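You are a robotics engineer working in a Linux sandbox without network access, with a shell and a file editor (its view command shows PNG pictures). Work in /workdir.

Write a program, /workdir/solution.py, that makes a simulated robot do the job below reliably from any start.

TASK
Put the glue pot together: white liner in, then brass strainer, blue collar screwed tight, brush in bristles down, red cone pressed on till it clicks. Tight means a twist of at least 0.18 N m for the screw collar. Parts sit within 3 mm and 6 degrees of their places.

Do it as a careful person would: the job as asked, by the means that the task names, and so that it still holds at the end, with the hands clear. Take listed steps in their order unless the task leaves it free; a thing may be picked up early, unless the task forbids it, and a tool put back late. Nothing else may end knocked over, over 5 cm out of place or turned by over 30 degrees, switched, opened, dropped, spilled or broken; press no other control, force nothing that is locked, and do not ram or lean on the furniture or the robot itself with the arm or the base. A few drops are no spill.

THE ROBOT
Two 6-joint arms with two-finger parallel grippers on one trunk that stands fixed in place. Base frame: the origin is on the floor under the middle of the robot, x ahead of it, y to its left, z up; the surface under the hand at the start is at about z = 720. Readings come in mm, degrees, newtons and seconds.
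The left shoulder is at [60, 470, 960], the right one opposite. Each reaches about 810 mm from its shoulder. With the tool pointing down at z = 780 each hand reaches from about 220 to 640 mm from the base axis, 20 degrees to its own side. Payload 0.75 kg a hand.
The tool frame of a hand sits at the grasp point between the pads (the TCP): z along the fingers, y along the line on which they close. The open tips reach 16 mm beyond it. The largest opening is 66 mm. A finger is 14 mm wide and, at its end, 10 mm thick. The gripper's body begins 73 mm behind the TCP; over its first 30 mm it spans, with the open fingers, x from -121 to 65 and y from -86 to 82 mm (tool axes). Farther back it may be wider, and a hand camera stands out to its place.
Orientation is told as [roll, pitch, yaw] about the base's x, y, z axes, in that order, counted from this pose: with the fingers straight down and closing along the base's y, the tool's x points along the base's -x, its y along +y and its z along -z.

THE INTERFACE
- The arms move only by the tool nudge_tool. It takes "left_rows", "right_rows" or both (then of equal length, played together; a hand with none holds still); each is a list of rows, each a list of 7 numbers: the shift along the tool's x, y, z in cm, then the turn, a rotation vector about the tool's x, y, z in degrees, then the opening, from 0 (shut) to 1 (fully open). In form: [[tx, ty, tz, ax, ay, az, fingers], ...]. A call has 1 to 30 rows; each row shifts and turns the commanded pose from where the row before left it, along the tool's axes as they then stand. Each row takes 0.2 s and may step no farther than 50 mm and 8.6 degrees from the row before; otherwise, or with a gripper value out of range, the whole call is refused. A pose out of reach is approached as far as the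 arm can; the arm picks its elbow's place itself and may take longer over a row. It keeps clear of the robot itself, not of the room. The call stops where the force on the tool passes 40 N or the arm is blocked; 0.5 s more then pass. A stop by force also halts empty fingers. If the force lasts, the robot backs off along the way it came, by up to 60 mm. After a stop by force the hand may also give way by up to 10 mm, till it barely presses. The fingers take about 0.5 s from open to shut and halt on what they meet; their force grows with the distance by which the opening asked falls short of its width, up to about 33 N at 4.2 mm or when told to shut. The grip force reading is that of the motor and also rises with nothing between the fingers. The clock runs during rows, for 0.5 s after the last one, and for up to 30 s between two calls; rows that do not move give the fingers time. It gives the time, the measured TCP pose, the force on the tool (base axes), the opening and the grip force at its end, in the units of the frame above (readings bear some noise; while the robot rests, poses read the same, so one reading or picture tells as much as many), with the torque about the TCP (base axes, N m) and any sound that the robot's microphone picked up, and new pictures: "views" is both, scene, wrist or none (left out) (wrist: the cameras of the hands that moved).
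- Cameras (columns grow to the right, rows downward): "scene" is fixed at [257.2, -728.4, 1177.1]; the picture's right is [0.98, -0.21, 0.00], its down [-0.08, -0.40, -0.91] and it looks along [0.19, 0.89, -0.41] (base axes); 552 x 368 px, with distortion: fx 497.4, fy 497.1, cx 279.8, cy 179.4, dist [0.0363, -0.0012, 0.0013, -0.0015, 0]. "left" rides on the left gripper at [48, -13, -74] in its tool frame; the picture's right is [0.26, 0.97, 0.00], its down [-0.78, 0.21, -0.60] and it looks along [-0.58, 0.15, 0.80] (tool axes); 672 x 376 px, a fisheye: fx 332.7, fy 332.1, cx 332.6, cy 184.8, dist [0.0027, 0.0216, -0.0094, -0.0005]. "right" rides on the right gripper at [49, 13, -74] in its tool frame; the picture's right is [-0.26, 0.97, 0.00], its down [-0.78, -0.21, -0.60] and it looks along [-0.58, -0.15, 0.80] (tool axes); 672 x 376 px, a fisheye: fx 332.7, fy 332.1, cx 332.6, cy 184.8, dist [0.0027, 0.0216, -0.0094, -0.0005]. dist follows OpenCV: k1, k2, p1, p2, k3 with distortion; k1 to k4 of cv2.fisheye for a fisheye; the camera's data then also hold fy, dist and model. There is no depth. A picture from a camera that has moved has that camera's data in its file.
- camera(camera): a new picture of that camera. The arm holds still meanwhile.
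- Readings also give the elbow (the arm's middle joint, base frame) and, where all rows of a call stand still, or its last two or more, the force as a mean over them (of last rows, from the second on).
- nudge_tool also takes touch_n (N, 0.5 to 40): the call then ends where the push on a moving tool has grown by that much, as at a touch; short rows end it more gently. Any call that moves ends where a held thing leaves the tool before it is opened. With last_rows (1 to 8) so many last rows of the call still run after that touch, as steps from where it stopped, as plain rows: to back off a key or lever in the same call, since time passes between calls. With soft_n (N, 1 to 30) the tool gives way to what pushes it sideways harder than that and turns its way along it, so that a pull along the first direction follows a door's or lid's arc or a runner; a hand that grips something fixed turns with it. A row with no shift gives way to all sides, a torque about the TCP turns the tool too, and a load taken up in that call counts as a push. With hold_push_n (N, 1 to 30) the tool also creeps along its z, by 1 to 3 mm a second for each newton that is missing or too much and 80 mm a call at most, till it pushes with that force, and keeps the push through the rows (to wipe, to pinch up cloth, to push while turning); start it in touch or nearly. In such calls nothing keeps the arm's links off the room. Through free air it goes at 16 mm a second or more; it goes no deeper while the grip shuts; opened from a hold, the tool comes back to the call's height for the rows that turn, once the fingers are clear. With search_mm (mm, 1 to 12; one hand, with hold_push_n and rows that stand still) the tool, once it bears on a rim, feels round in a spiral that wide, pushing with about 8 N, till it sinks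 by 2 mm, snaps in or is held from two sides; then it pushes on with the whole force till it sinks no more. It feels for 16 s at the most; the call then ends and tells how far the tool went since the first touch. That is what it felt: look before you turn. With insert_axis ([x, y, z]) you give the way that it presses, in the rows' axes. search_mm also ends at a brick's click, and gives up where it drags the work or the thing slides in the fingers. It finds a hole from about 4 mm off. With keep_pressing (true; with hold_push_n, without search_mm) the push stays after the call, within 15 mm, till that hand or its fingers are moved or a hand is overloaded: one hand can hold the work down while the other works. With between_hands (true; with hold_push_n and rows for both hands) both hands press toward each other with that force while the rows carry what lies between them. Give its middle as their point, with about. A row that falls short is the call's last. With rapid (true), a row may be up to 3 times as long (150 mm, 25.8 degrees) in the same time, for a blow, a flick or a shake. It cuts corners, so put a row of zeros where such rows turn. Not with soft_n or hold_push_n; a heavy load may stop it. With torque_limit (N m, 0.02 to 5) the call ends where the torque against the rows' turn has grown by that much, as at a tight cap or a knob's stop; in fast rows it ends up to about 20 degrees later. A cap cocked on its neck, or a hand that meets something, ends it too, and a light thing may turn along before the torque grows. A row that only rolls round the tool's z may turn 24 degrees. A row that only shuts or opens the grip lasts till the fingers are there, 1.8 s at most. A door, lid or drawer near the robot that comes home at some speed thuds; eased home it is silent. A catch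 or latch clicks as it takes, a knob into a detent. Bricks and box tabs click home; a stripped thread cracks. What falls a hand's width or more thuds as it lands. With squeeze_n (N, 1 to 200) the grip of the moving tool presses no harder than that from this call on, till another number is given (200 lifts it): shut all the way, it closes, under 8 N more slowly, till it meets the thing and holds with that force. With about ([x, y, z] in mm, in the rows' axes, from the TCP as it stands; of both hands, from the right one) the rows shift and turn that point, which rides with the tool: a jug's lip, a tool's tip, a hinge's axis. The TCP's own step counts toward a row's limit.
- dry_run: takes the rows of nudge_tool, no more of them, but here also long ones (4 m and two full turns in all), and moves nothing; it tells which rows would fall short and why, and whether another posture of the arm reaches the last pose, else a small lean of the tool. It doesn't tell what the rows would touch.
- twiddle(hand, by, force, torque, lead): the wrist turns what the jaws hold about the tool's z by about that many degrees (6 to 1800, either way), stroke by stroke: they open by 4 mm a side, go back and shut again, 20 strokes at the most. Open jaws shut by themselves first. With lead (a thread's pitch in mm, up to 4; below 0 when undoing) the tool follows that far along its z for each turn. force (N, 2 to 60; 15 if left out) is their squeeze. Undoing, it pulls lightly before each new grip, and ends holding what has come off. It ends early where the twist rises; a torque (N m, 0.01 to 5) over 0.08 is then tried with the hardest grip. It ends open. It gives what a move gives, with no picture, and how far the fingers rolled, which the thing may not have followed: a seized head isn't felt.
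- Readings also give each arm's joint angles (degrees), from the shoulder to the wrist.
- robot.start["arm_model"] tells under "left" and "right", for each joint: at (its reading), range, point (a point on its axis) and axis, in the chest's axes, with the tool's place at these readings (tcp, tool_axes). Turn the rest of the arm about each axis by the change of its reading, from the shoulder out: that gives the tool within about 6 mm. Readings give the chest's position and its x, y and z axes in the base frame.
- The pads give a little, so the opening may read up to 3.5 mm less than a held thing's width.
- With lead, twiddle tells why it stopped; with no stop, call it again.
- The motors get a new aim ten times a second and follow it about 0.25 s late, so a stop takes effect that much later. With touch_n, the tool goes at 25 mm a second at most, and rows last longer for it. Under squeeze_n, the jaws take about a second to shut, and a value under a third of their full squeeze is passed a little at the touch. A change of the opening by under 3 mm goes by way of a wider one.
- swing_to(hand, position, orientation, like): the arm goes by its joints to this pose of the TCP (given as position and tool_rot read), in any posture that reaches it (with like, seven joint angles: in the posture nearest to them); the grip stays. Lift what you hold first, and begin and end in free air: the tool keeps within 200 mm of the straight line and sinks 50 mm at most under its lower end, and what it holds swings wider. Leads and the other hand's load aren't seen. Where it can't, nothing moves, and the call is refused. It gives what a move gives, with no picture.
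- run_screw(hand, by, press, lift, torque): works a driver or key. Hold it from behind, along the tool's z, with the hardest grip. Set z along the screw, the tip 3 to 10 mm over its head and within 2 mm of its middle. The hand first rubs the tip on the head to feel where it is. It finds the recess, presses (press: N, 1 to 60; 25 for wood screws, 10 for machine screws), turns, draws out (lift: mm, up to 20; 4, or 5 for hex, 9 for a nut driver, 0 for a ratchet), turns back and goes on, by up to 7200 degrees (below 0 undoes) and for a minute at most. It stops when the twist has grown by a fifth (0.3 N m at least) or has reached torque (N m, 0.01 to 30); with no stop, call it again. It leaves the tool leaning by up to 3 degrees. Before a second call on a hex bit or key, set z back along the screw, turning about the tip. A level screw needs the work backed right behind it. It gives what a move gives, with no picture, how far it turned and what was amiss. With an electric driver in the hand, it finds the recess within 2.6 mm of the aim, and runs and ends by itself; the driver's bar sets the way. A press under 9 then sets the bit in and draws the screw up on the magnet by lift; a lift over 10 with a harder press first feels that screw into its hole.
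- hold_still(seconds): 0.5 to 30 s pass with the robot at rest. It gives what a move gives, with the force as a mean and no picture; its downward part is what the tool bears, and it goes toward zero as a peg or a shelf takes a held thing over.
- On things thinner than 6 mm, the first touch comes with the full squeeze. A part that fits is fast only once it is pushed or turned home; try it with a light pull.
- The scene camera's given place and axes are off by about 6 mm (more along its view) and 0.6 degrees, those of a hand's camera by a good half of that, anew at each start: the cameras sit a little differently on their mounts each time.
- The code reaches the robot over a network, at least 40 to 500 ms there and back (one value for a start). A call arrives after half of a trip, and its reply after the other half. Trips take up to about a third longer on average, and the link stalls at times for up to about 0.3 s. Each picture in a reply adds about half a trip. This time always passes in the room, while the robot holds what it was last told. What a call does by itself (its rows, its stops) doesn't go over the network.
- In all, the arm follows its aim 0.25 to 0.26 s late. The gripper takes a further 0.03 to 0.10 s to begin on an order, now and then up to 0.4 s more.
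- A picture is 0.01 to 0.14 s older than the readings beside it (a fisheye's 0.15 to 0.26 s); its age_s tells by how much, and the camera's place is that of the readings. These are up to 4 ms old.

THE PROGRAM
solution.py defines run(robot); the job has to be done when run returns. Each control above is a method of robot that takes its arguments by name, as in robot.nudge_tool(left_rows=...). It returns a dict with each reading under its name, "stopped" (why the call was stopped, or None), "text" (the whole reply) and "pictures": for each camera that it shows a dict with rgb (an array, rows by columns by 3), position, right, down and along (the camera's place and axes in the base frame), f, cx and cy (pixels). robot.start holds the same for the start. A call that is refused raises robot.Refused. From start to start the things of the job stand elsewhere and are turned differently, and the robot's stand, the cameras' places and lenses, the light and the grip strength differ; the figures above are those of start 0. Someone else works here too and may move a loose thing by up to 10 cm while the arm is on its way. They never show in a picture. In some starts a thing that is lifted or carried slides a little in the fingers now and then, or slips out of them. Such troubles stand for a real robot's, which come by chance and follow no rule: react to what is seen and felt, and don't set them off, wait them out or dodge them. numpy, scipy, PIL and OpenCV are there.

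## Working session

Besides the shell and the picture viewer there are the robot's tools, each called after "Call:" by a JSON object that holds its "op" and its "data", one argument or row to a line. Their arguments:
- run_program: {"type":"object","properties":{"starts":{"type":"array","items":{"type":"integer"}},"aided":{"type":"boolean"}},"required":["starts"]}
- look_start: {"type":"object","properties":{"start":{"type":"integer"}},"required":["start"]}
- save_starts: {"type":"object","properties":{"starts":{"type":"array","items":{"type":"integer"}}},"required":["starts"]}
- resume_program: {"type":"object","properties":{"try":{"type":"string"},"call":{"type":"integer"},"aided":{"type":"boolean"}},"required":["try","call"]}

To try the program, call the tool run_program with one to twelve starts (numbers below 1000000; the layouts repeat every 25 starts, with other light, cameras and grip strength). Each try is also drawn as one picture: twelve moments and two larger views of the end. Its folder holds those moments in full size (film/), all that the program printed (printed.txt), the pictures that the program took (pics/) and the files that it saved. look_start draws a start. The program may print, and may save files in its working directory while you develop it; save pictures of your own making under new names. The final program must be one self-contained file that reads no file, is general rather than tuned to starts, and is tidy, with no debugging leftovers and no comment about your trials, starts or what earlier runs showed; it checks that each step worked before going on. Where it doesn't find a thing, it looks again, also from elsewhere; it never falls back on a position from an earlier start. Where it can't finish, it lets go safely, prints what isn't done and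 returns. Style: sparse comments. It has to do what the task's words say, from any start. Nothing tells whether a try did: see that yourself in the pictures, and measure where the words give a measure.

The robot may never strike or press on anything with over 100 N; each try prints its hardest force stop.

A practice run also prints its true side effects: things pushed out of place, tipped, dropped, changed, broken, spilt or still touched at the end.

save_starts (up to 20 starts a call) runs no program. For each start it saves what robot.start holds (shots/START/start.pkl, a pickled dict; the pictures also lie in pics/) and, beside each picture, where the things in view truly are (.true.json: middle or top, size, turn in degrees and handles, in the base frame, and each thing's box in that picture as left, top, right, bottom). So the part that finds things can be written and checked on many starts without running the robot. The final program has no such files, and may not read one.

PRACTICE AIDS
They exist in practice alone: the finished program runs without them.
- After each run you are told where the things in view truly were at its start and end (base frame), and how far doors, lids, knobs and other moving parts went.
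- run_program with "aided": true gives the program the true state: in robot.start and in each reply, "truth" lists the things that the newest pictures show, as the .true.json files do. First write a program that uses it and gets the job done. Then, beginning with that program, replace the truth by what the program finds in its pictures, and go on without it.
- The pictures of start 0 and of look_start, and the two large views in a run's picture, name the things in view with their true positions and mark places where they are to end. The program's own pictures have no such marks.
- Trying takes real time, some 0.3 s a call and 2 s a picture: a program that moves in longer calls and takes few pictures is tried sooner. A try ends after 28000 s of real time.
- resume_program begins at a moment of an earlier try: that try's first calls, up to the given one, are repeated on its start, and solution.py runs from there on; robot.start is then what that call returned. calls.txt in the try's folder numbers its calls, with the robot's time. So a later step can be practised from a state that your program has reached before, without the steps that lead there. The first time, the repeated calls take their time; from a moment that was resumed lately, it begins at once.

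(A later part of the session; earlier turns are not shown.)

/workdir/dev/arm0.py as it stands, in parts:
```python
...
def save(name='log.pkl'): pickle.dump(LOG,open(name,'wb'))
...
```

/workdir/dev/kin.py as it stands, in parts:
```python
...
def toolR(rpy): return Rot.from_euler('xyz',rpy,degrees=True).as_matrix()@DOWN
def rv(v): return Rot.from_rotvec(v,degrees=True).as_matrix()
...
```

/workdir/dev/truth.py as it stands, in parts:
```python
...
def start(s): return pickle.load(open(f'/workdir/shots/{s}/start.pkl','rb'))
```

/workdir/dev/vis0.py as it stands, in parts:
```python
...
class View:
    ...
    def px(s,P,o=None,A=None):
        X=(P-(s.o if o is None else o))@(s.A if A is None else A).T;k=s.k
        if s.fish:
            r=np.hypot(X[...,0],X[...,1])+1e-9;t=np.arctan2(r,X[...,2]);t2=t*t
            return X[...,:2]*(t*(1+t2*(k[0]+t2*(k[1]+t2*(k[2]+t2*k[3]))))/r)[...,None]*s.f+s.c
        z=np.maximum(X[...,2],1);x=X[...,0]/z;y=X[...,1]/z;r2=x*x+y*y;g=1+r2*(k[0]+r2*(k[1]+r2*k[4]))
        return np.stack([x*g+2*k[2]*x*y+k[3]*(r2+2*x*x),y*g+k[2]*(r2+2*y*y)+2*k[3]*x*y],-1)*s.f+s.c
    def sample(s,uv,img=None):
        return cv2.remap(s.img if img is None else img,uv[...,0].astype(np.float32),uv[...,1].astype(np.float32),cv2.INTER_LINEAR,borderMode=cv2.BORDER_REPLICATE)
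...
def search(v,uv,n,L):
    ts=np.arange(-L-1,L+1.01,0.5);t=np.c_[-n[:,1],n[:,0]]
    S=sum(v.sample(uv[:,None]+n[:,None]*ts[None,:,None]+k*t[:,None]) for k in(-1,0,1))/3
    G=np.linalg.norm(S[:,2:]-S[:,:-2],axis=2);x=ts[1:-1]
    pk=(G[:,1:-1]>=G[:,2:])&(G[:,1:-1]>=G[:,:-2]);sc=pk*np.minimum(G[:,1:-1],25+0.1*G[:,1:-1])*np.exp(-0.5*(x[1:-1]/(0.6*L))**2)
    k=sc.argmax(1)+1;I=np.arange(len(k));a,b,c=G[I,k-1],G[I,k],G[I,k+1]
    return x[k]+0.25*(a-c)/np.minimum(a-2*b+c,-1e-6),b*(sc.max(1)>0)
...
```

```bash
cd /workdir; grep -v "^left_\|^right_\|^chest\|^time\|joints allow\|^fing" runs/006_start0/printed.txt | cut -c1-260 | head -62; python3 - <<'E'
import pickle,cv2,numpy as np
np.set_printoptions(suppress=True,precision=2,linewidth=200)
L=pickle.load(open('runs/006_start0/log.pkl','rb'))
R=[l for l in L if l['tag']=='ramp']
for k in range(len(R)//2):
    a,b=R[k],R[k+len(R)//2]
    print(round(a['qc'][0]-R[0]['qc'][0]+.5,1),(a['qc']-a['q'])*[1,1,-1,1,1,1],(b['qc']-b['q'])*[1,1,-1,1,1,1])
E
```

```text
park t=2.5 p [ 331.1  328.  1016.7] lag [-0.03 -0.86  0.24 -0.33 -0.01  0.02] F [ 4.8 -3.3  2.5] op 65.9 0.0 None []
post t=4.5 p [ 401.5 -196.9  908.1] lag [-0.26  0.55  0.81  0.14 -0.59 -0.46] F [1.6 1.8 3.1] op 65.9 0.1 None []
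big t=37.5 p [ 418.8 -235.   902. ] lag [-0.17 -1.31  0.03 -0.31  0.24 -0.11] F [7.5 5.8 0.5] op 65.9 0.1 None []
big2 t=38.7 p [ 418.7 -235.6  902. ] lag [-0.21 -1.22 -0.13 -0.09  0.32 -0.07] F [ 7.3  5.5 -0.3] op 65.9 0.2 None []
big t=40.2 p [ 376.  -168.   891.3] lag [ 0.18  0.91 -0.93  0.47  0.69  0.03] F [-6.3 -4.7 -0.7] op 65.9 0.1 None []
big2 t=41.4 p [ 375.6 -167.3  891. ] lag [ 0.14  0.63 -0.54  0.33  0.2   0.01] F [-4.6 -3.7 -1. ] op 65.9 0.2 None []
big t=42.9 p [ 418.8 -235.4  905.4] lag [-0.2  -1.08  0.42 -0.19 -0.58 -0.16] F [ 6.4  6.1 -0.5] op 65.9 0.0 None []
big2 t=44.2 p [ 418.8 -236.2  905.3] lag [-0.15 -1.06  0.37 -0.08 -0.64 -0.07] F [7.2 5.7 0. ] op 65.9 0.0 None []
big t=45.7 p [ 377.2 -168.6  892.6] lag [ 0.4   0.87 -0.59  0.35  0.27  0.47] F [-6.8 -6.8 -1.9] op 65.9 0.0 None []
big2 t=46.9 p [ 377.1 -167.7  892.2] lag [ 0.35  0.69 -0.4   0.23  0.17  0.47] F [-6.4 -5.9 -1.1] op 65.9 0.1 None []
big t=48.0 p [ 399.9 -198.   890.9] lag [-0.08 -1.76  0.88 -0.34 -0.55 -0.04] F [ 7.4  6.6 -0.2] op 65.9 0.0 None []
big2 t=49.2 p [ 400.3 -198.7  891.6] lag [-0.07 -1.51  0.62 -0.11 -0.24 -0.14] F [ 7.6  5.6 -0.3] op 65.9 0.1 None []
post t=51.7 p [ 516.7 -116.8  902.3] lag [-0.4   0.34 -0.2  -0.14 -0.07 -0.01] F [-13.5 -10.   -2.8] op 65.9 0.1 None []
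big t=84.7 p [ 550.3 -161.4  903.1] lag [-0.19 -2.19  1.01 -0.23 -0.86 -0.09] F [14.1  9.8  0.6] op 65.9 0.2 None []
big2 t=85.9 p [ 550.6 -161.9  902.9] lag [-0.19 -2.06  0.72 -0.05 -0.58 -0.05] F [14.5  9.7  0.8] op 65.9 0.1 None []
big t=87.6 p [484.5 -83.8 883.6] lag [ 0.27  0.74 -0.92  0.26  0.5   0.52] F [-12.9 -10.9  -2.2] op 65.9 0.1 None []
big2 t=88.9 p [484.5 -83.5 883.7] lag [ 0.24  0.67 -0.78  0.26  0.43  0.5 ] F [-9.8 -9.1 -0.8] op 65.9 0.2 None []
big t=90.5 p [ 549.5 -160.8  902.8] lag [-0.19 -2.03  0.65 -0.52 -0.6  -0.24] F [14.7  9.1  0.7] op 65.9 0.1 None []
big2 t=91.8 p [ 549.6 -161.3  902.8] lag [-0.17 -1.96  0.52 -0.42 -0.53 -0.25] F [13.2  9.2  0.3] op 65.9 0.0 None []
big t=93.5 p [483.4 -82.8 885. ] lag [ 0.16  0.47 -0.15  0.15 -0.29  0.36] F [-12.8 -10.9  -2.6] op 65.9 0.0 None []
big2 t=94.7 p [483.2 -82.2 884.8] lag [ 0.13  0.4  -0.05  0.05 -0.3   0.24] F [-11.4 -10.3  -1.9] op 65.9 0.1 None []
big t=96.0 p [ 517.1 -119.4  883.8] lag [-0.15 -2.06  0.87 -0.21 -0.84 -0.16] F [15.4 10.4  1. ] op 65.9 0.1 None []
big2 t=97.3 p [ 517.3 -119.9  884. ] lag [-0.1  -2.01  0.81 -0.21 -0.83 -0.11] F [14.  10.2 -0.2] op 65.9 0.1 None []
floor t=100.6 p [ 335.2 -298.7 1046.4] lag [ 0.09 -1.22  0.98  0.15  0.04  0.55] F [8.2 3.3 0.7] op 65.9 0.0 None []
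 t=113.2 p [ 332.3 -298.8 1048.1] lag [ 0.37 -1.14  0.85 -0.52 -0.69  0.24] F [6.4 3.1 2.9] op 66.1 0.1 None []
floor t=115.2 p [ 327.9  302.5 1052.5] lag [ 0.24  1.03 -0.74  0.08  0.33  0.58] F [-7.3  3.7 -2.5] op 65.9 0.1 None []
 t=127.4 p [ 332.5  300.1 1046.7] lag [ 0.85 -0.95  0.38 -0.97 -0.25  0.8 ] F [ 6.  -3.5  2.8] op 66.2 0.0 None []
 t=130.5 p [457.4 -94.9 885.4] lag [ 0.29  0.86 -0.54  0.11 -0.34 -0.26] F [-9.9 -9.6 -0.9] op 66.1 0.0 None []
 t=131.6 p [460.6 -89.9 839.7] lag [ 0.14  0.61  0.75  0.09 -0.49 -0.31] F [2.4 1.9 2.3] op 66.1 0.1 None []
fine t=132.6 p [456.7 -91.1 823.5] lag [ 0.17  0.45  0.76 -0.03 -0.47  0.24] F [-0.5  1.4  2.5] op 66.1 0.0 None []
fine t=133.4 p [456.3 -91.  822.3] lag [ 0.09  0.09  0.91  0.05 -0.58  0.02] F [-1.5 -2.6  0.8] op 66.1 0.1 None []
fine t=134.3 p [456.2 -90.8 822.1] lag [-0.02 -0.31  1.08  0.14 -0.68 -0.22] F [1.3 2.9 1.5] op 66.1 0.0 None []
 t=135.3 p [456.2 -90.9 822. ] lag [-0.01 -0.3   1.04  0.14 -0.66 -0.21] F [-1.6 -2.   1.3] op 66.1 0.0 None []
fine t=137.1 p [458.4 -89.7 786.6] lag [ 0.01  0.65  0.51  0.08 -0.1  -0.1 ] F [2.  1.8 3.2] op 66.1 0.0 None []
fine t=138.0 p [454.9 -93.  776.9] lag [ 0.02  0.59 -0.01  0.04 -0.06 -0.01] F [-7.6 -6.7  1.9] op 66.1 0.0 None []
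fine t=138.9 p [456.6 -92.1 777.9] lag [ 0.02  0.28  0.16  0.21 -0.34 -0.03] F [-9.3 -8.3  1.8] op 66.1 0.0 None []
 t=139.9 p [457.3 -91.2 778.1] lag [ 0.03  0.13  0.52  0.1  -0.44  0.03] F [-9.1 -9.7  1.9] op 66.1 0.0 None []
shut t=141.7 p [457.2 -91.  777.9] lag [ 0.01  0.09  0.54  0.1  -0.43  0.01] F [-0.9 -1.1  1.5] op 0.0 26.1 None []
lift t=143.9 p [455.8 -92.  778.5] lag [-0.04 -1.39  0.37  0.07  0.19 -0.01] F [ 4.6  4.9 -2.5] op 0.0 25.4 None []
[{'name': 'glue pot', 'centre': [443.0, -139.0, 759.0], 'size': [118.0, 118.0, 78.0], 'yaw': -89.0, 'tilt': 0, 'foot_top_z': [720.0, 798.0]}] [4.89, 4.66, -2.19]
lift t=145.9 p [454.1 -93.5 781.5] lag [-0.05 -2.05  0.21  0.08  0.31 -0.04] F [ 7.   6.8 -4.4] op 0.0 25.6 None []
[{'name': 'glue pot', 'centre': [443.0, -139.0, 759.0], 'size': [118.0, 118.0, 78.0], 'yaw': -89.0, 'tilt': 0, 'foot_top_z': [720.0, 798.0]}] [8.03, 7.48, -4.08]
lift t=147.9 p [452.4 -95.1 789. ] lag [-0.05 -2.16 -0.09  0.09  0.13 -0.07] F [-1.4 -1.4 -4.2] op 0.0 25.5 None []
[{'name': 'glue pot', 'centre': [443.0, -139.0, 759.0], 'size': [118.0, 118.0, 78.0], 'yaw': -89.0, 'tilt': 0, 'foot_top_z': [720.0, 798.0]}] [-1.03, -1.41, -4.25]
lift t=149.8 p [452.5 -94.7 798.3] lag [-0.04 -2.21 -0.13 -0.01  0.22 -0.04] F [-0.6 -0.7 -5. ] op 0.0 25.8 None []
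[{'name': 'glue pot', 'centre': [443.0, -139.0, 759.0], 'size': [118.0, 118.0, 78.0], 'yaw': -89.0, 'tilt': 0, 'foot_top_z': [720.0, 798.0]}] [-1.48, -1.17, -4.5]
 t=153.2 p [459.6 -88.2 786.1] lag [-0.05  0.32  0.62  0.05 -0.16 -0.01] F [2.6 2.3 2.9] op 0.0 25.3 None []
 t=155.3 p [459.4 -88.4 785.9] lag [-0.05  0.29  0.64  0.06 -0.26  0.09] F [-3.5 -3.  -0.9] op 65.9 0.1 None []
 t=156.9 p [452.8 -94.9 857.3] lag [-0.09 -1.54 -1.57  0.23  1.08 -0.14] F [-1.6 -1.5 -4.2] op 65.9 0.0 None []
 t=159.7 p [ 400.6 -328.7  874.7] lag [ 0.07 -1.13  0.46 -0.48 -0.07  0.61] F [ 8.   2.8 -1.5] op 0.0 23.4 None []
 t=161.4 p [ 402.7 -327.5  767.8] lag [ 0.08  1.16  0.12 -0.84 -0.41  0.74] F [2.  0.4 2.9] op 0.0 23.9 None []
touch t=163.0 p [ 401.2 -328.2  755.2] lag [ 0.04  6.49 -0.53 -0.73 -5.59  0.63] F [ 3.3  0.1 -3. ] op 0.0 23.9 stopped in row 5 (right hand): the force on the tool changed by as much as was asked; the commanded pose now lies on the row's line, as far along as
stopped in row 5 (right hand): the force on the tool changed by as much as was asked; the commanded pose now lies on the row's line, as far along as the tool got
after t=164.2 p [ 398.7 -328.7  755.5] lag [ 0.02  6.58 -0.63 -0.88 -6.18  0.62] F [-1.  -0.8 -1.9] op 0.0 23.7 None []
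up t=165.4 p [ 397.  -331.4  783.7] lag [ 0.06 -0.88 -0.21 -0.09  0.27  0.17] F [ 2.6  1.8 -5.8] op 0.0 24.1 None []
down t=166.5 p [ 403.3 -328.9  767.6] lag [-0.01  1.18  0.02  0.15 -0.22 -0.15] F [ 0.9 -0.3  3. ] op 0.0 23.5 None []
touch t=169.5 p [ 400.5 -329.2  736.5] lag [-0.17  3.57 -0.52  0.27 -2.77 -0.37] F [-4.5  0.   2.8] op 0.0 23.9 stopped in row 12 (right hand): the force on the tool changed by as much as was asked; the commanded pose now lies on the row's line, as far along a
stopped in row 12 (right hand): the force on the tool changed by as much as was asked; the commanded pose now lies on the row's line, as far along as the tool got
after t=170.8 p [ 401.  -328.9  736.7] lag [-0.18  3.54 -0.38  0.27 -2.88 -0.39] F [-5.2 -2.5  0.1] op 0.0 24.1 None []
up t=172.0 p [ 397.8 -329.8  780.2] lag [-0.23 -1.57  0.06  0.2   0.69 -0.53] F [ 1.3 -0.3 -4.8] op 0.0 23.8 None []
down t=173.1 p [ 404.  -327.1  766.5] lag [-0.23  0.92  0.19  0.16  0.07 -0.47] F [2.4 0.6 3.3] op 0.0 23.2 None []
push t=175.8 p [ 402.3 -327.8  736.6] lag [-0.25 -3.72  0.16  0.26  4.44 -0.55] F [-6.5 -3.9 20.4] op 0.0 23.3 None []
0.5 [ 0.25  0.6  -0.15 -0.05  0.13  0.3 ] [ 0.11  0.62  0.46 -0.1   0.32  0.06]
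1.0 [ 0.12  0.46  0.08  0.16 -0.19  0.3 ] [ 0.11  0.6   0.53  0.24  0.22 -0.03]
1.5 [0.09 0.86 0.63 0.17 0.39 0.01] [0.1  0.69 0.67 0.17 0.2  0.03]
2.0 [0.12 0.69 0.46 0.   0.13 0.34] [ 0.1   0.7   0.82  0.29  0.47 -0.03]
2.5 [-0.12  0.79  0.71  0.42  0.41  0.02] [ 0.21  0.45  0.23 -0.21 -0.02  0.04]
3.0 [-0.02  0.68  0.62  0.25  0.21 -0.1 ] [ 0.12  0.33 -0.11  0.2  -0.3  -0.09]
3.5 [0.06 0.84 0.77 0.31 0.53 0.28] [ 0.14  0.67  0.31  0.2   0.14 -0.03]
4.0 [ 0.14  0.59  0.4   0.23  0.11 -0.05] [ 0.24  0.15 -0.61  0.16 -0.63  0.41]
3.5 [-0.22  0.09 -0.11 -0.15 -0.14 -0.04] [-0.09 -0.3  -1.09 -0.14 -0.98  0.08]
3.0 [-0.23 -0.41 -0.32  0.02 -0.02 -0.32] [-0.09 -0.89 -1.41 -0.14 -0.98  0.19]
2.5 [-0.07 -0.94 -0.5  -0.31 -0.25  0.28] [-0.09 -1.33 -0.43 -0.05 -0.21  0.01]
2.0 [-0.2  -1.39 -0.45 -0.27 -0.28 -0.08] [-0.12 -1.78 -0.7  -0.36 -0.56 -0.03]
1.5 [-0.15 -1.63 -0.73 -0.44 -0.35 -0.17] [-0.15 -2.28 -1.31 -0.17 -1.1  -0.14]
1.0 [-0.35 -1.65 -0.83 -0.17 -0.57 -0.12] [-0.29 -2.45 -1.49 -0.06 -0.93 -0.32]
0.5 [-0.24 -1.42 -0.56 -0.47 -0.35 -0.1 ] [-0.06 -2.68 -1.63 -0.39 -0.97 -0.1 ]
0.0 [-0.32 -1.18  0.02 -0.24  0.17 -0.02] [-0.01 -2.17 -0.92 -0.42 -0.58 -0.09]
-0.5 [-0.2  -1.54 -0.39 -0.33 -0.28 -0.01] [-0.09 -2.44 -1.25 -0.14 -0.84 -0.18]
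-1.0 [-0.35 -1.2  -0.09 -0.19 -0.01 -0.39] [-0.21 -2.2  -0.94 -0.18 -0.55 -0.27]
-1.5 [-0.19 -1.29 -0.32 -0.34 -0.33 -0.02] [-0.12 -2.69 -1.48 -0.33 -1.   -0.14]
-2.0 [-0.37 -1.35 -0.29  0.02 -0.11 -0.47] [-0.21 -2.72 -1.69 -0.17 -1.13 -0.35]
-2.5 [-0.27 -1.   -0.07 -0.42 -0.2   0.18] [-0.14 -2.19 -0.86 -0.41 -0.5   0.25]
-3.0 [-0.38 -1.18 -0.13 -0.19 -0.13 -0.15] [-0.14 -2.18 -0.98 -0.39 -0.68  0.24]
-3.5 [-0.05 -1.24 -0.22 -0.43 -0.19  0.41] [-0.1  -2.48 -1.41 -0.26 -1.04  0.14]
-4.0 [-0.22 -1.29 -0.25 -0.23 -0.09  0.11] [-0.22 -2.55 -1.93 -0.25 -1.43  0.01]
-3.5 [ 0.05 -0.76  0.25  0.17  0.04 -0.04] [ 0.26 -1.92 -0.99 -0.25 -0.56  0.48]
-3.0 [ 0.11 -0.2   0.42 -0.1   0.07  0.37] [ 0.19 -1.33 -0.37  0.02 -0.07  0.46]
-2.5 [ 0.17  0.29  0.53 -0.07  0.43  0.1 ] [ 0.16 -0.85 -0.83 -0.02 -0.58  0.47]
-2.0 [ 0.2   0.68  0.49 -0.09  0.36  0.43] [ 0.25 -0.43 -0.83 -0.07 -0.55  0.57]
-1.5 [ 0.08  0.75  0.64  0.24  0.51 -0.08] [ 0.17 -0.06 -0.89  0.07 -0.81 -0.03]
-1.0 [ 0.1   0.75  0.22  0.05 -0.14  0.03] [ 0.16  0.37 -0.42 -0.   -0.3   0.27]
-0.5 [0.22 0.7  0.42 0.03 0.2  0.42] [ 0.16  0.35 -0.12 -0.04 -0.1   0.35]
0.0 [ 0.22  0.54  0.2   0.06 -0.06  0.26] [ 0.09  0.33  0.03  0.14 -0.24  0.23]
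0.5 [ 0.29  0.96  0.65 -0.06  0.36  0.35] [0.1  0.65 0.54 0.19 0.16 0.21]
1.0 [0.24 0.85 0.47 0.04 0.11 0.48] [0.21 0.66 0.62 0.02 0.35 0.31]
1.5 [ 0.12  0.81  0.54  0.4   0.25 -0.08] [ 0.31  0.5   0.16  0.14 -0.13  0.43]
2.0 [0.1  0.81 0.59 0.24 0.23 0.11] [0.24 0.6  0.54 0.27 0.27 0.4 ]
```

View /workdir/runs/006_start0/film.png

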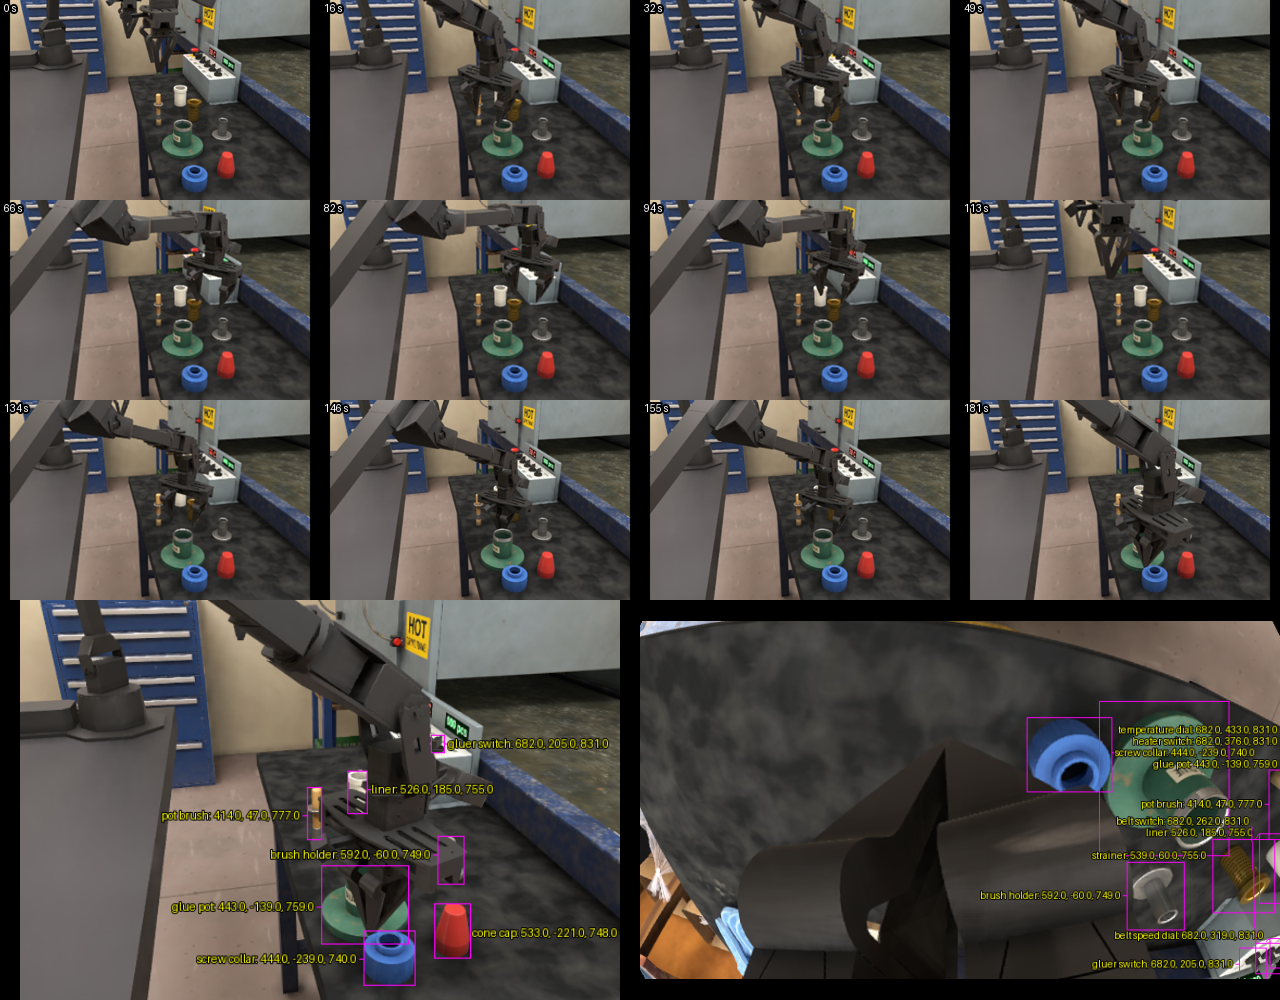

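```bash
cd /workdir; python3 - <<'E'
import pickle,cv2,numpy as np
L=pickle.load(open('runs/006_start0/log.pkl','rb'))
P=[l for l in L if l['h'] in (l['r'].get('pictures') or {})]
ims=[l['r']['pictures'][l['h']]['rgb'][:,:,::-1] for l in P]
print([(l['r']['time'],l['r'][l['h']+'_opening']) for l in P])
g=lambda c:np.clip(255*(c/255.)**0.6,0,255).astype(np.uint8)
cv2.imwrite('dev/a.png',np.vstack([np.hstack([g(ims[i]) for i in r]) for r in[(0,2,4),(6,8,10),(12,13,14)]]))
E
```

```text
[(102.1, 65.9), (103.8, 50.3), (105.6, 33.2), (107.3, 17.2), (109.1, 0.1), (111.5, 66.1), (116.7, 65.9), (118.4, 50.1), (120.2, 32.8), (122.0, 16.2), (123.7, 0.3), (125.7, 66.2), (135.3, 66.1), (139.9, 66.1), (141.7, 0.0), (155.3, 65.9)]
```

View /workdir/dev/a.png

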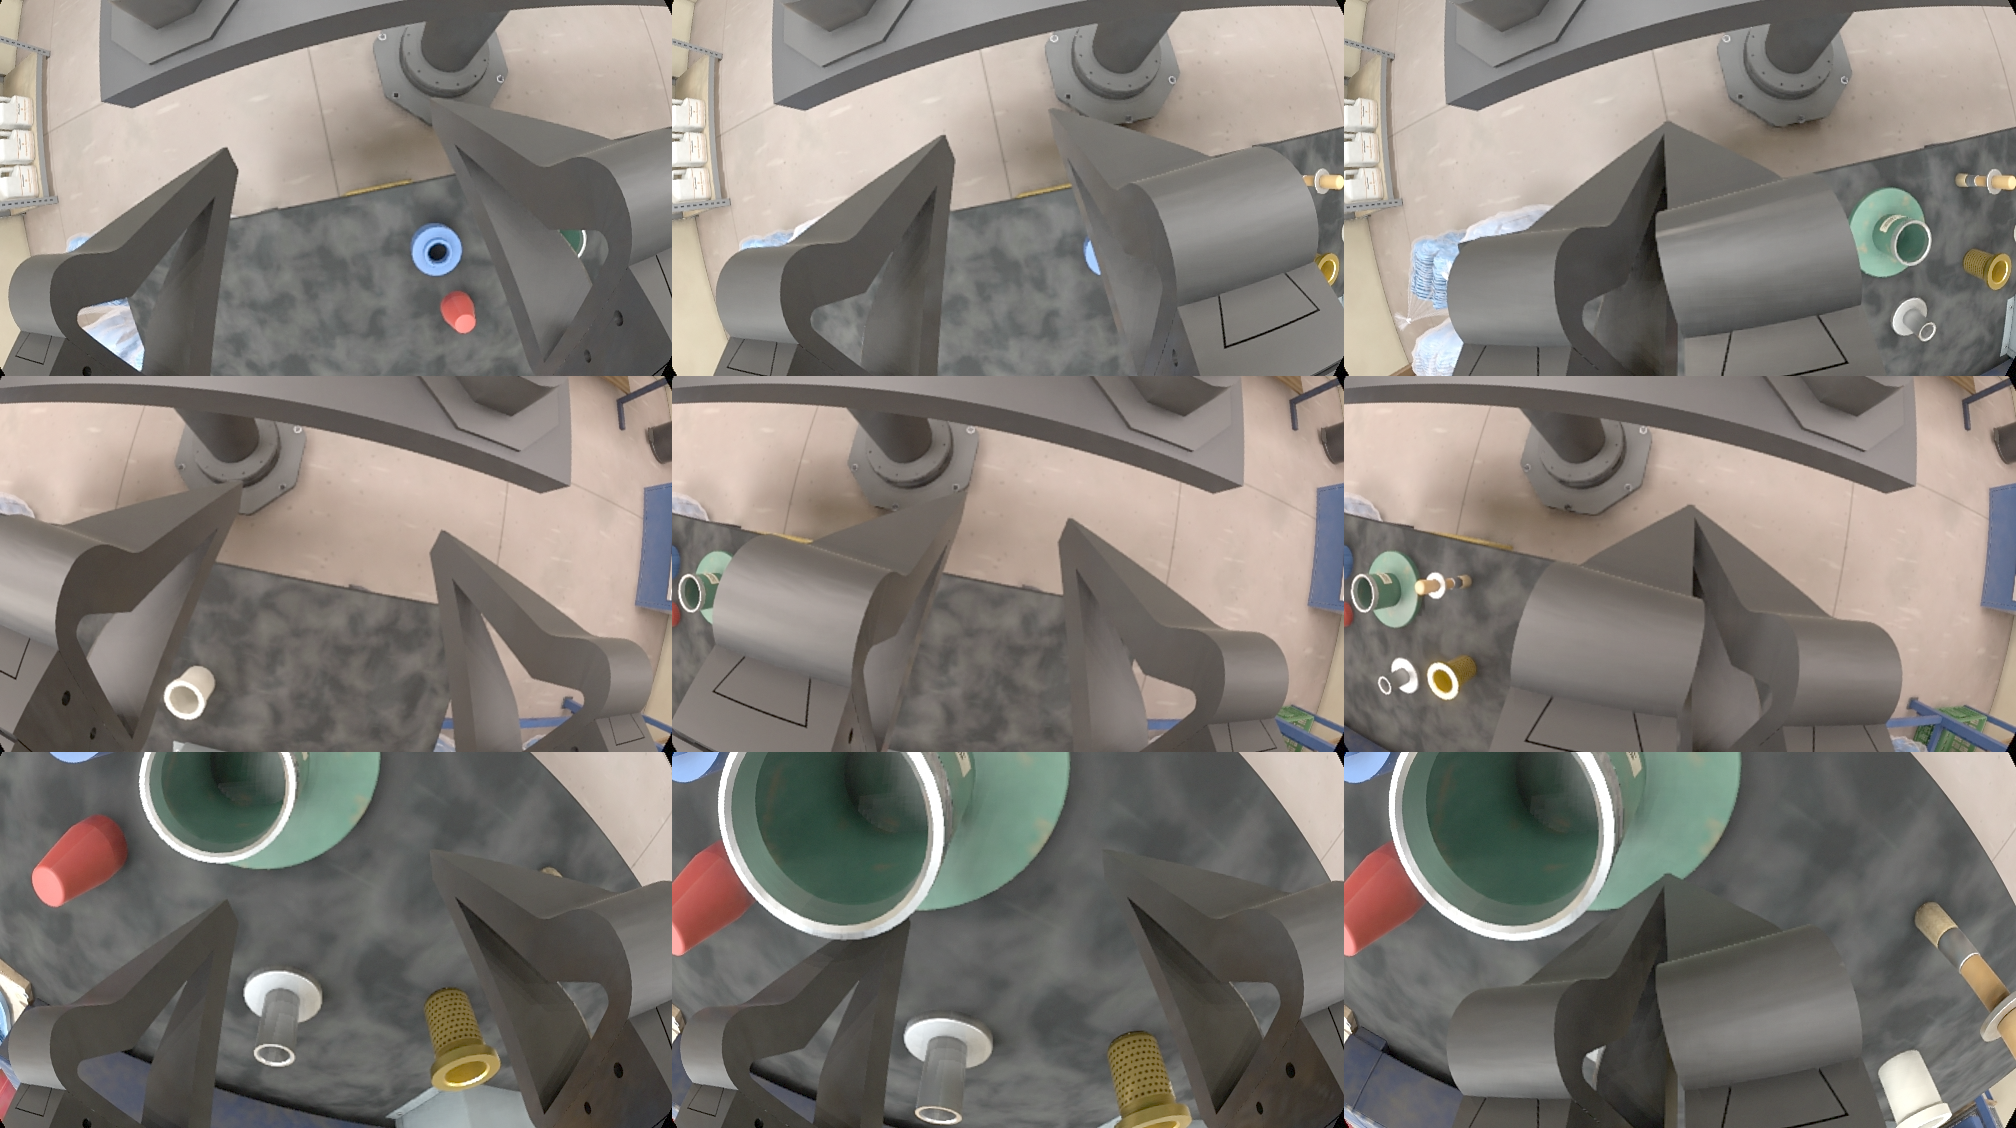

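```bash
cd /workdir/dev; cat > fing0.py <<'E'
from vis0 import *; from truth import *
L=pickle.load(open('../runs/006_start0/log.pkl','rb'))
P=[l for l in L if l['tag']=='fing']
def toolview(l):
    h=l['h'];r=l['r'];v=View(r['pictures'][h]);R=toolR(r[h+'_tool_rot']);v.o=R.T@(v.o-r[h+'_position']);v.A=v.A@R;v.w=r[h+'_opening'];v.h=h;return v
if __name__=='__main__':
    out=[]
    for k,he,rot in((0,[2.2,2.2,-.3],[.23,-.28,0]),(6,[3.5,-2.3,-3.6],[.3,0,.1])):
        v=toolview(P[k]);print(v.o,v.A);v.o=v.o+he;v.A=v.A@rv(rot).T
        for sg in(-1,1):
            x,z=np.meshgrid(np.arange(-40,45,.2),np.arange(-75,25,.2));X=np.stack([x,0*x+sg*33,z],-1)
            im=v.sample(v.px(X),v.rgb.astype(np.float32));im=np.clip(255*(im/160.)**0.7,0,255).astype(np.uint8)[:,:,::-1].copy()
            for a in range(-40,45,10):cv2.line(im,((a+40)*5,0),((a+40)*5,500),(0,200,0) if a else(0,0,255),1)
            for a in range(-70,25,10):cv2.line(im,(0,(a+75)*5),(425,(a+75)*5),(0,200,0) if a else(0,0,255),1)
            out.append(im)
    cv2.imwrite('a.png',np.hstack(out))
E
python3 fing0.py
```

```text
[ 48.35467612  12.35679012 -74.42717941] [[-2.56963800e-01  9.66421015e-01  1.66008299e-04]
 [-7.75359215e-01 -2.06059417e-01 -5.96956954e-01]
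 [-5.76877538e-01 -1.53525044e-01  8.02273250e-01]]
[ 48.69699002 -12.33749965 -75.03185501] [[ 2.54875237e-01  9.66973902e-01  2.93919814e-04]
 [-7.76381048e-01  2.04819898e-01 -5.96054761e-01]
 [-5.76429599e-01  1.51691405e-01  8.02943731e-01]]
```

View /workdir/dev/a.png

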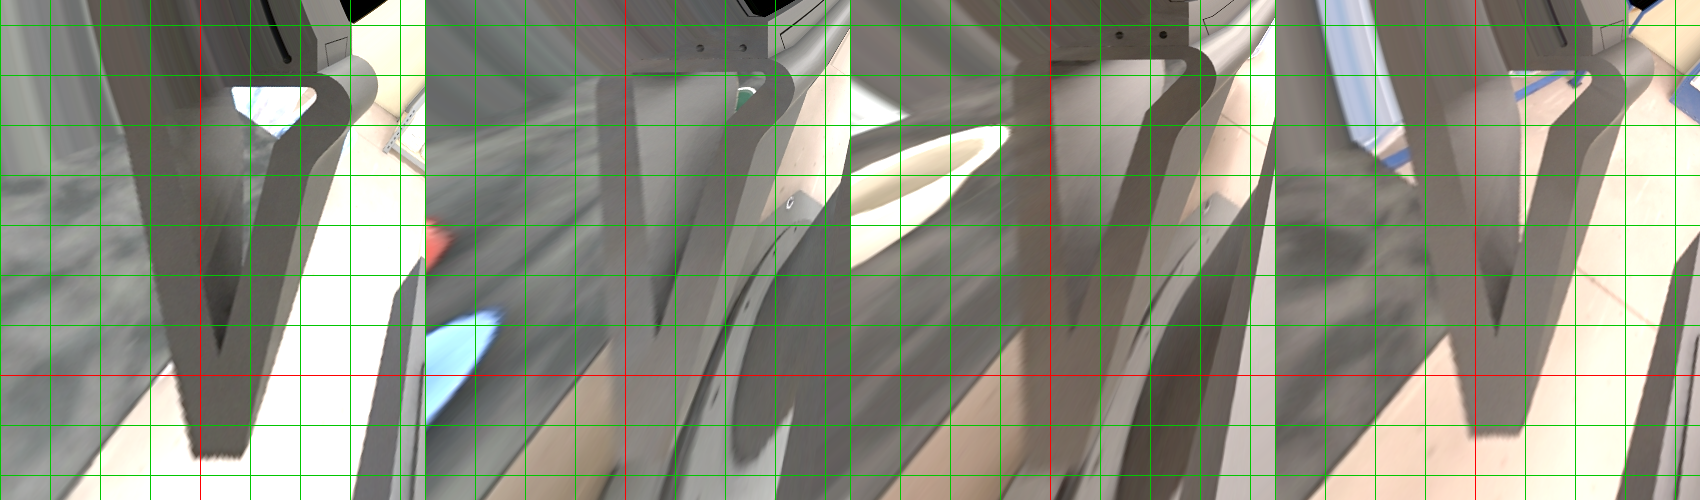

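```bash
cd /workdir/dev; cat > fing1.py <<'E'
from fing0 import *
from scipy.optimize import least_squares
np.set_printoptions(suppress=True,precision=2,linewidth=200)
# polyline: outer near edge -> tip -> far inner edge ; (x, y beyond the half opening, z)
M0=np.array([[17,20,-25],[5,2.5,16],[5,0,16],[-5,0,16],[-14,4,-35.]])
def segs(M,w):
    P=[];T=[]
    for sg in(-1,1):
        X=M*[1,sg,1]+[0,sg*w/2,0]
        for i,n in((0,30),(1,3),(2,8),(3,30)):
            t=((np.arange(n)+1)/(n+1))[:,None];P.append(X[i]*(1-t)+X[i+1]*t);T.append(np.tile(X[i+1]-X[i],(n,1)))
    return np.vstack(P),np.vstack(T)
def proj(v,M,o,A=None):
    P,T=segs(M,v.w);uv=v.px(P,o,A);t=v.px(P+T*.01,o,A)-uv;t/=np.linalg.norm(t,axis=1,keepdims=True);return uv,np.c_[t[:,1],-t[:,0]]
def coarse(v,M):
    g=cv2.GaussianBlur(np.log(v.img.sum(2)+30),(0,0),1.0);gx=cv2.Sobel(g,-1,1,0)/8;gy=cv2.Sobel(g,-1,0,1)/8
    P,T=segs(M,v.w);_,n=proj(v,M,v.o);c=np.zeros(3)
    for st,k in((1.,11),(.4,3)):
        D=c+np.stack(np.meshgrid(*[np.arange(-k,k+1)*st]*3),-1).reshape(-1,3);uv=v.px(P[None]-D[:,None])
        sc=np.minimum(np.abs(v.sample(uv,gx)*n[:,0]+v.sample(uv,gy)*n[:,1]),.04).mean(1);c=D[sc.argmax()]
    return c
def show(v,M,o,A=None):
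    im=np.clip(255*(v.rgb/200.)**0.6,0,255).astype(np.uint8)[:,:,::-1].copy();im=cv2.resize(im,None,fx=2,fy=2)
    for p in proj(v,M,o,A)[0]:cv2.circle(im,(int((p[0]+.5)*32-8),int((p[1]+.5)*32-8)),16,(255,0,255),-1,cv2.LINE_AA,4)
    return im[100:600,200:1200]
if __name__=='__main__':
    V=[toolview(P[k]) for k in(0,1,2,6,7,8)];grp=[0,0,0,1,1,1]
    # hand-picked outline points: picture, finger, segment, pixel
    pk=[(0,0,1,228,147),(0,0,3,238,170),(0,1,1,430,98),(3,0,1,243,103),(3,1,1,442,154),(3,1,3,430,177),(1,0,1,274,135),(1,0,3,283,160),(1,1,1,380,109),(4,0,1,294,114),(4,1,1,398,142),(4,1,3,387,167)]
    ln=[(0,0,3,209,372),(0,0,0,130,222),(0,1,3,520,366),(0,1,0,560,136),(3,0,3,150,350),(3,0,0,100,142),(3,1,3,453,370),(3,1,0,545,233),(1,0,3,264,372),(1,0,0,165,218),(1,1,0,520,152),(1,1,3,440,366),(4,0,3,212,366),(4,0,0,150,155),(4,1,3,400,370),(4,1,0,510,228)]
    def un(x):M=M0.copy();M[0,:2]+=x[:2];M[1,1]+=x[2];M[1:3,0]+=x[3];M[3,0]-=x[3];M[4,:2]+=x[4:6];M[1:4,1]+=x[6];return M,x[7:].reshape(-1,3)
    def f(x):
        M,D=un(x);r=list(D.ravel()/8)
        for k,s,i,a,b in pk:v=V[k];sg=2*s-1;r+=list(v.px(M[i]*[1,sg,1]+[0,sg*v.w/2,0],v.o+D[grp[k]])-[a,b])
        for k,s,i,a,b in ln:
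            v=V[k];sg=2*s-1;X=M*[1,sg,1]+[0,sg*v.w/2,0];t=np.linspace(-.5,1.5,400)[:,None];uv=v.px(X[i]*(1-t)+X[i+1]*t,v.o+D[grp[k]]);j=min(np.linalg.norm(uv-[a,b],axis=1).argmin(),398);d=uv[j+1]-uv[j];e=np.array([a,b])-uv[j];r.append((d[0]*e[1]-d[1]*e[0])/np.linalg.norm(d))
        return np.array(r)
    x=least_squares(f,np.zeros(13),loss='soft_l1');M,D=un(x.x);print(M,D,x.fun);np.save('fingM.npy',M)
    cv2.imwrite('a.png',np.vstack([np.hstack([show(V[k],M,V[k].o+D[grp[k]]) for k in r]) for r in((0,2),(3,5))]))
E
python3 fing1.py
```

```text
[[  3.15  14.45 -25.  ]
 [  2.39 -17.03  16.  ]
 [  2.39 -17.02  16.  ]
 [ -2.39 -17.02  16.  ]
 [-17.32 -14.3  -35.  ]] [[-25.37  -5.29  45.67]
 [-25.7    5.27  47.97]] [-3.17 -0.66  5.71 -3.21  0.66  6.   -0.96  0.32  0.61  1.02 -2.94  1.2  -7.35  1.26 -0.6  -0.95 -0.6   0.15 -3.87 -0.27 -2.56  0.07 -5.41  0.3  -2.39 -0.1  -0.39 -2.72 -0.03 -1.91  2.45 -0.68  0.12
 -1.99  0.01  0.44  2.85  1.45  2.27  0.85 -0.27  3.67 13.42 -2.35  1.72  0.02]
```

View /workdir/dev/a.png

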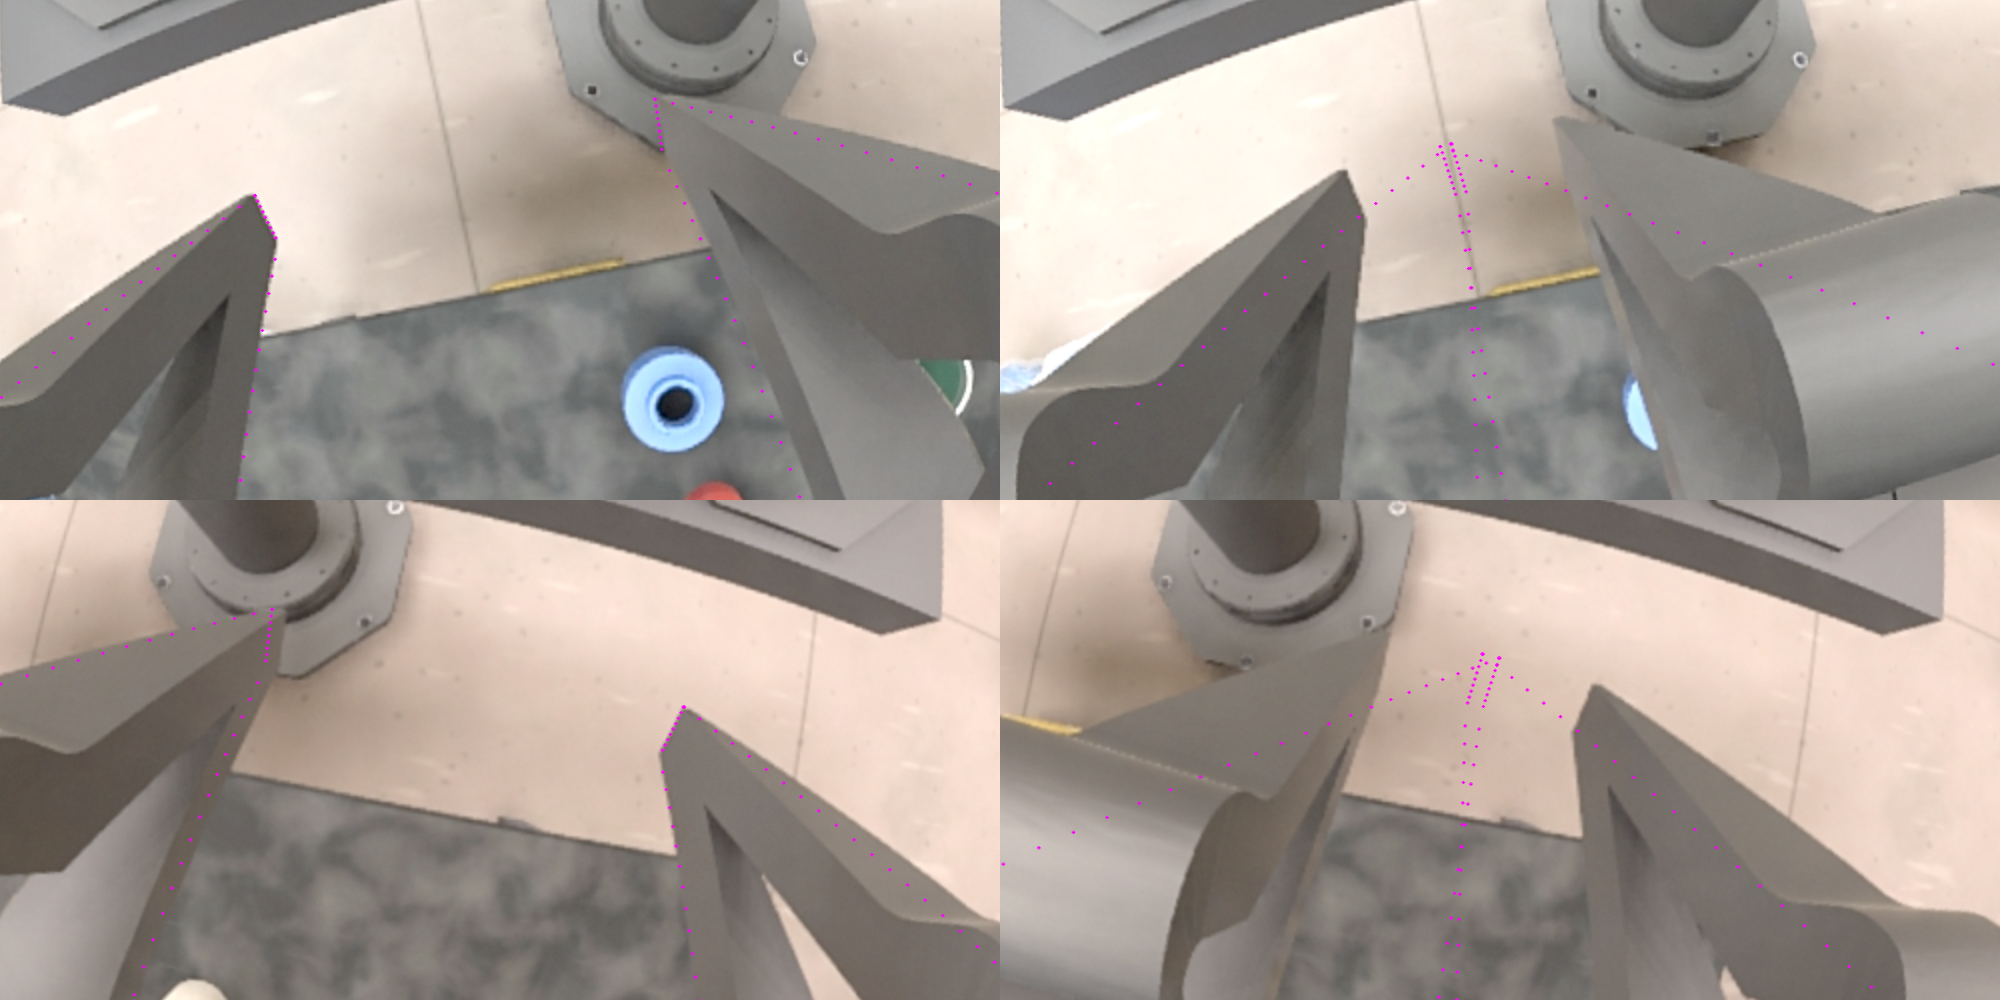

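```bash
cd /workdir/dev; sed -i 's/V=\[toolview(P\[k\]) for k in(0,1,2,6,7,8)\]/V=[toolview(P[k]) for k in(0,2,1,6,8,7)]/' fing1.py; python3 fing1.py; cat > fing2.py <<'E'
from fing1 import *
M=np.load('fingM.npy')
V=[toolview(P[k]) for k in(0,1,2,5,6,7,8,11)];grp=[0]*4+[1]*4
for s in range(1,25):
    for h in('left','right'):V.append(toolview(dict(h=h,r=start(s))));grp.append(grp[-1]+1)
ng=grp[-1]+1;D=np.zeros((ng,6))
for v,g in zip(V,grp):
    if not D[g].any():D[g,:3]=coarse(v,M)
    v.img=np.log(v.img+10)*60
M0=M.copy()
def un(x):M=M0.copy();M[0,:2]+=x[:2];M[1,1]+=x[2];M[1:3,0]+=x[3];M[3,0]-=x[3];M[4,:2]+=x[4:6];M[1:4,1]+=x[6];return M
x=np.zeros(7)
for L in(5,4,3,3,2,2,2,2):
    H=np.zeros((7+6*ng,)*2);b=np.zeros(len(H));med=[]
    for v,g in zip(V,grp):
        pr=lambda x,d:proj(v,un(x),v.o+d[:3],rv(d[3:])@v.A)
        uv,n=pr(x,D[g]);d,s=search(v,uv,n,L);m=uv+n*d[:,None];res=lambda x,d:((pr(x,d)[0]-m)*n).sum(1);r=res(x,D[g]);J=np.zeros((len(r),len(H)))
        for k in range(7):J[:,k]=(res(x+np.eye(7)[k]*.01,D[g])-r)/.01
        for k in range(6):J[:,7+6*g+k]=(res(x,D[g]+np.eye(6)[k]*.01)-r)/.01
        w=np.minimum(s/15,1)/(1+(r/(L/4))**2)*(uv[:,1]<372);H+=J.T@(J*w[:,None]);b+=J.T@(w*r);med.append(np.median(np.abs(r)))
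    pw=np.tile(1/np.array([3.5]*3+[.35]*3)**2,ng);H[7:,7:]+=np.diag(pw);b[7:]+=pw*D.ravel();H+=np.eye(len(H))*1e-3
    e=-np.linalg.solve(H,b);x+=e[:7];D+=e[7:].reshape(-1,6)
print(un(x),np.round(med,2));print(D[:2],D.mean(0),D.std(0),np.abs(D).max(0));np.save('fingM2.npy',un(x));np.save('fingD.npy',D)
ax=np.array([v.A[2] for v in V[8:]]);al=(D[2:,:3]*ax).sum(1);print('along',al.mean(),al.std(),'across',np.sqrt(((D[2:,:3]-al[:,None]*ax)**2).sum(1).mean()/2))
w=np.argsort(med)[-3:];cv2.imwrite('a.png',np.vstack([np.hstack([show(V[k],un(x),V[k].o+D[grp[k],:3],rv(D[grp[k],3:])@V[k].A) for k in r]) for r in((2,w[0]),(w[1],w[2]))]))
E
python3 fing2.py
```

```text
[[  5.7   32.83 -25.  ]
 [  5.15   0.8   16.  ]
 [  5.15   0.85  16.  ]
 [ -5.15   0.85  16.  ]
 [-20.98   4.17 -35.  ]] [[ 0.64  2.99 -5.35]
 [ 0.16 -3.05 -0.99]] [ 0.08  0.37 -0.67  0.02 -0.38 -0.12 -0.99 -0.27  0.61  0.65 -4.67  0.91 -5.47  0.68 -0.12 -1.71 -0.18 -0.34 -3.54  0.07 -2.22  0.59 -4.86  0.62 -3.18  0.37 -0.62 -2.04 -0.32 -1.03  2.29 -0.18  0.19
 -1.99  0.15  0.77  3.56  0.47  1.85  0.33 -0.38  7.41  8.97 -2.29  1.57  1.08]
[[  7.75  30.87 -25.  ]
 [  5.18  -0.72  16.  ]
 [  5.18   0.3   16.  ]
 [ -5.18   0.3   16.  ]
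 [-21.74   4.54 -35.  ]] [0.35 0.75 0.56 0.52 0.43 0.77 0.58 0.64 0.49 0.64 0.48 0.5  0.54 0.5  0.54 0.63 0.55 0.45 0.45 0.31 0.49 0.28 0.89 0.51 0.49 0.33 0.52 0.33 0.48 0.34 0.82 0.34 0.49 0.31 0.5  0.59 0.72 0.59 0.55
 0.47 0.48 0.31 0.4  0.38 0.26 0.34 0.66 0.57 0.59 0.4  0.57 0.53 0.36 0.43 0.61 0.58]
[[-0.76  2.09 -3.5   0.39 -0.08 -0.14]
 [ 0.74 -2.81 -4.62 -0.27  0.43 -0.09]] [-4.75  0.19  0.01  0.06  0.02 -0.05] [3.24 2.81 5.6  0.16 0.17 0.2 ] [11.57  6.4  11.93  0.4   0.51  0.55]
along 3.0517628949136295 5.920838497311158 across 3.8680643720245675
```

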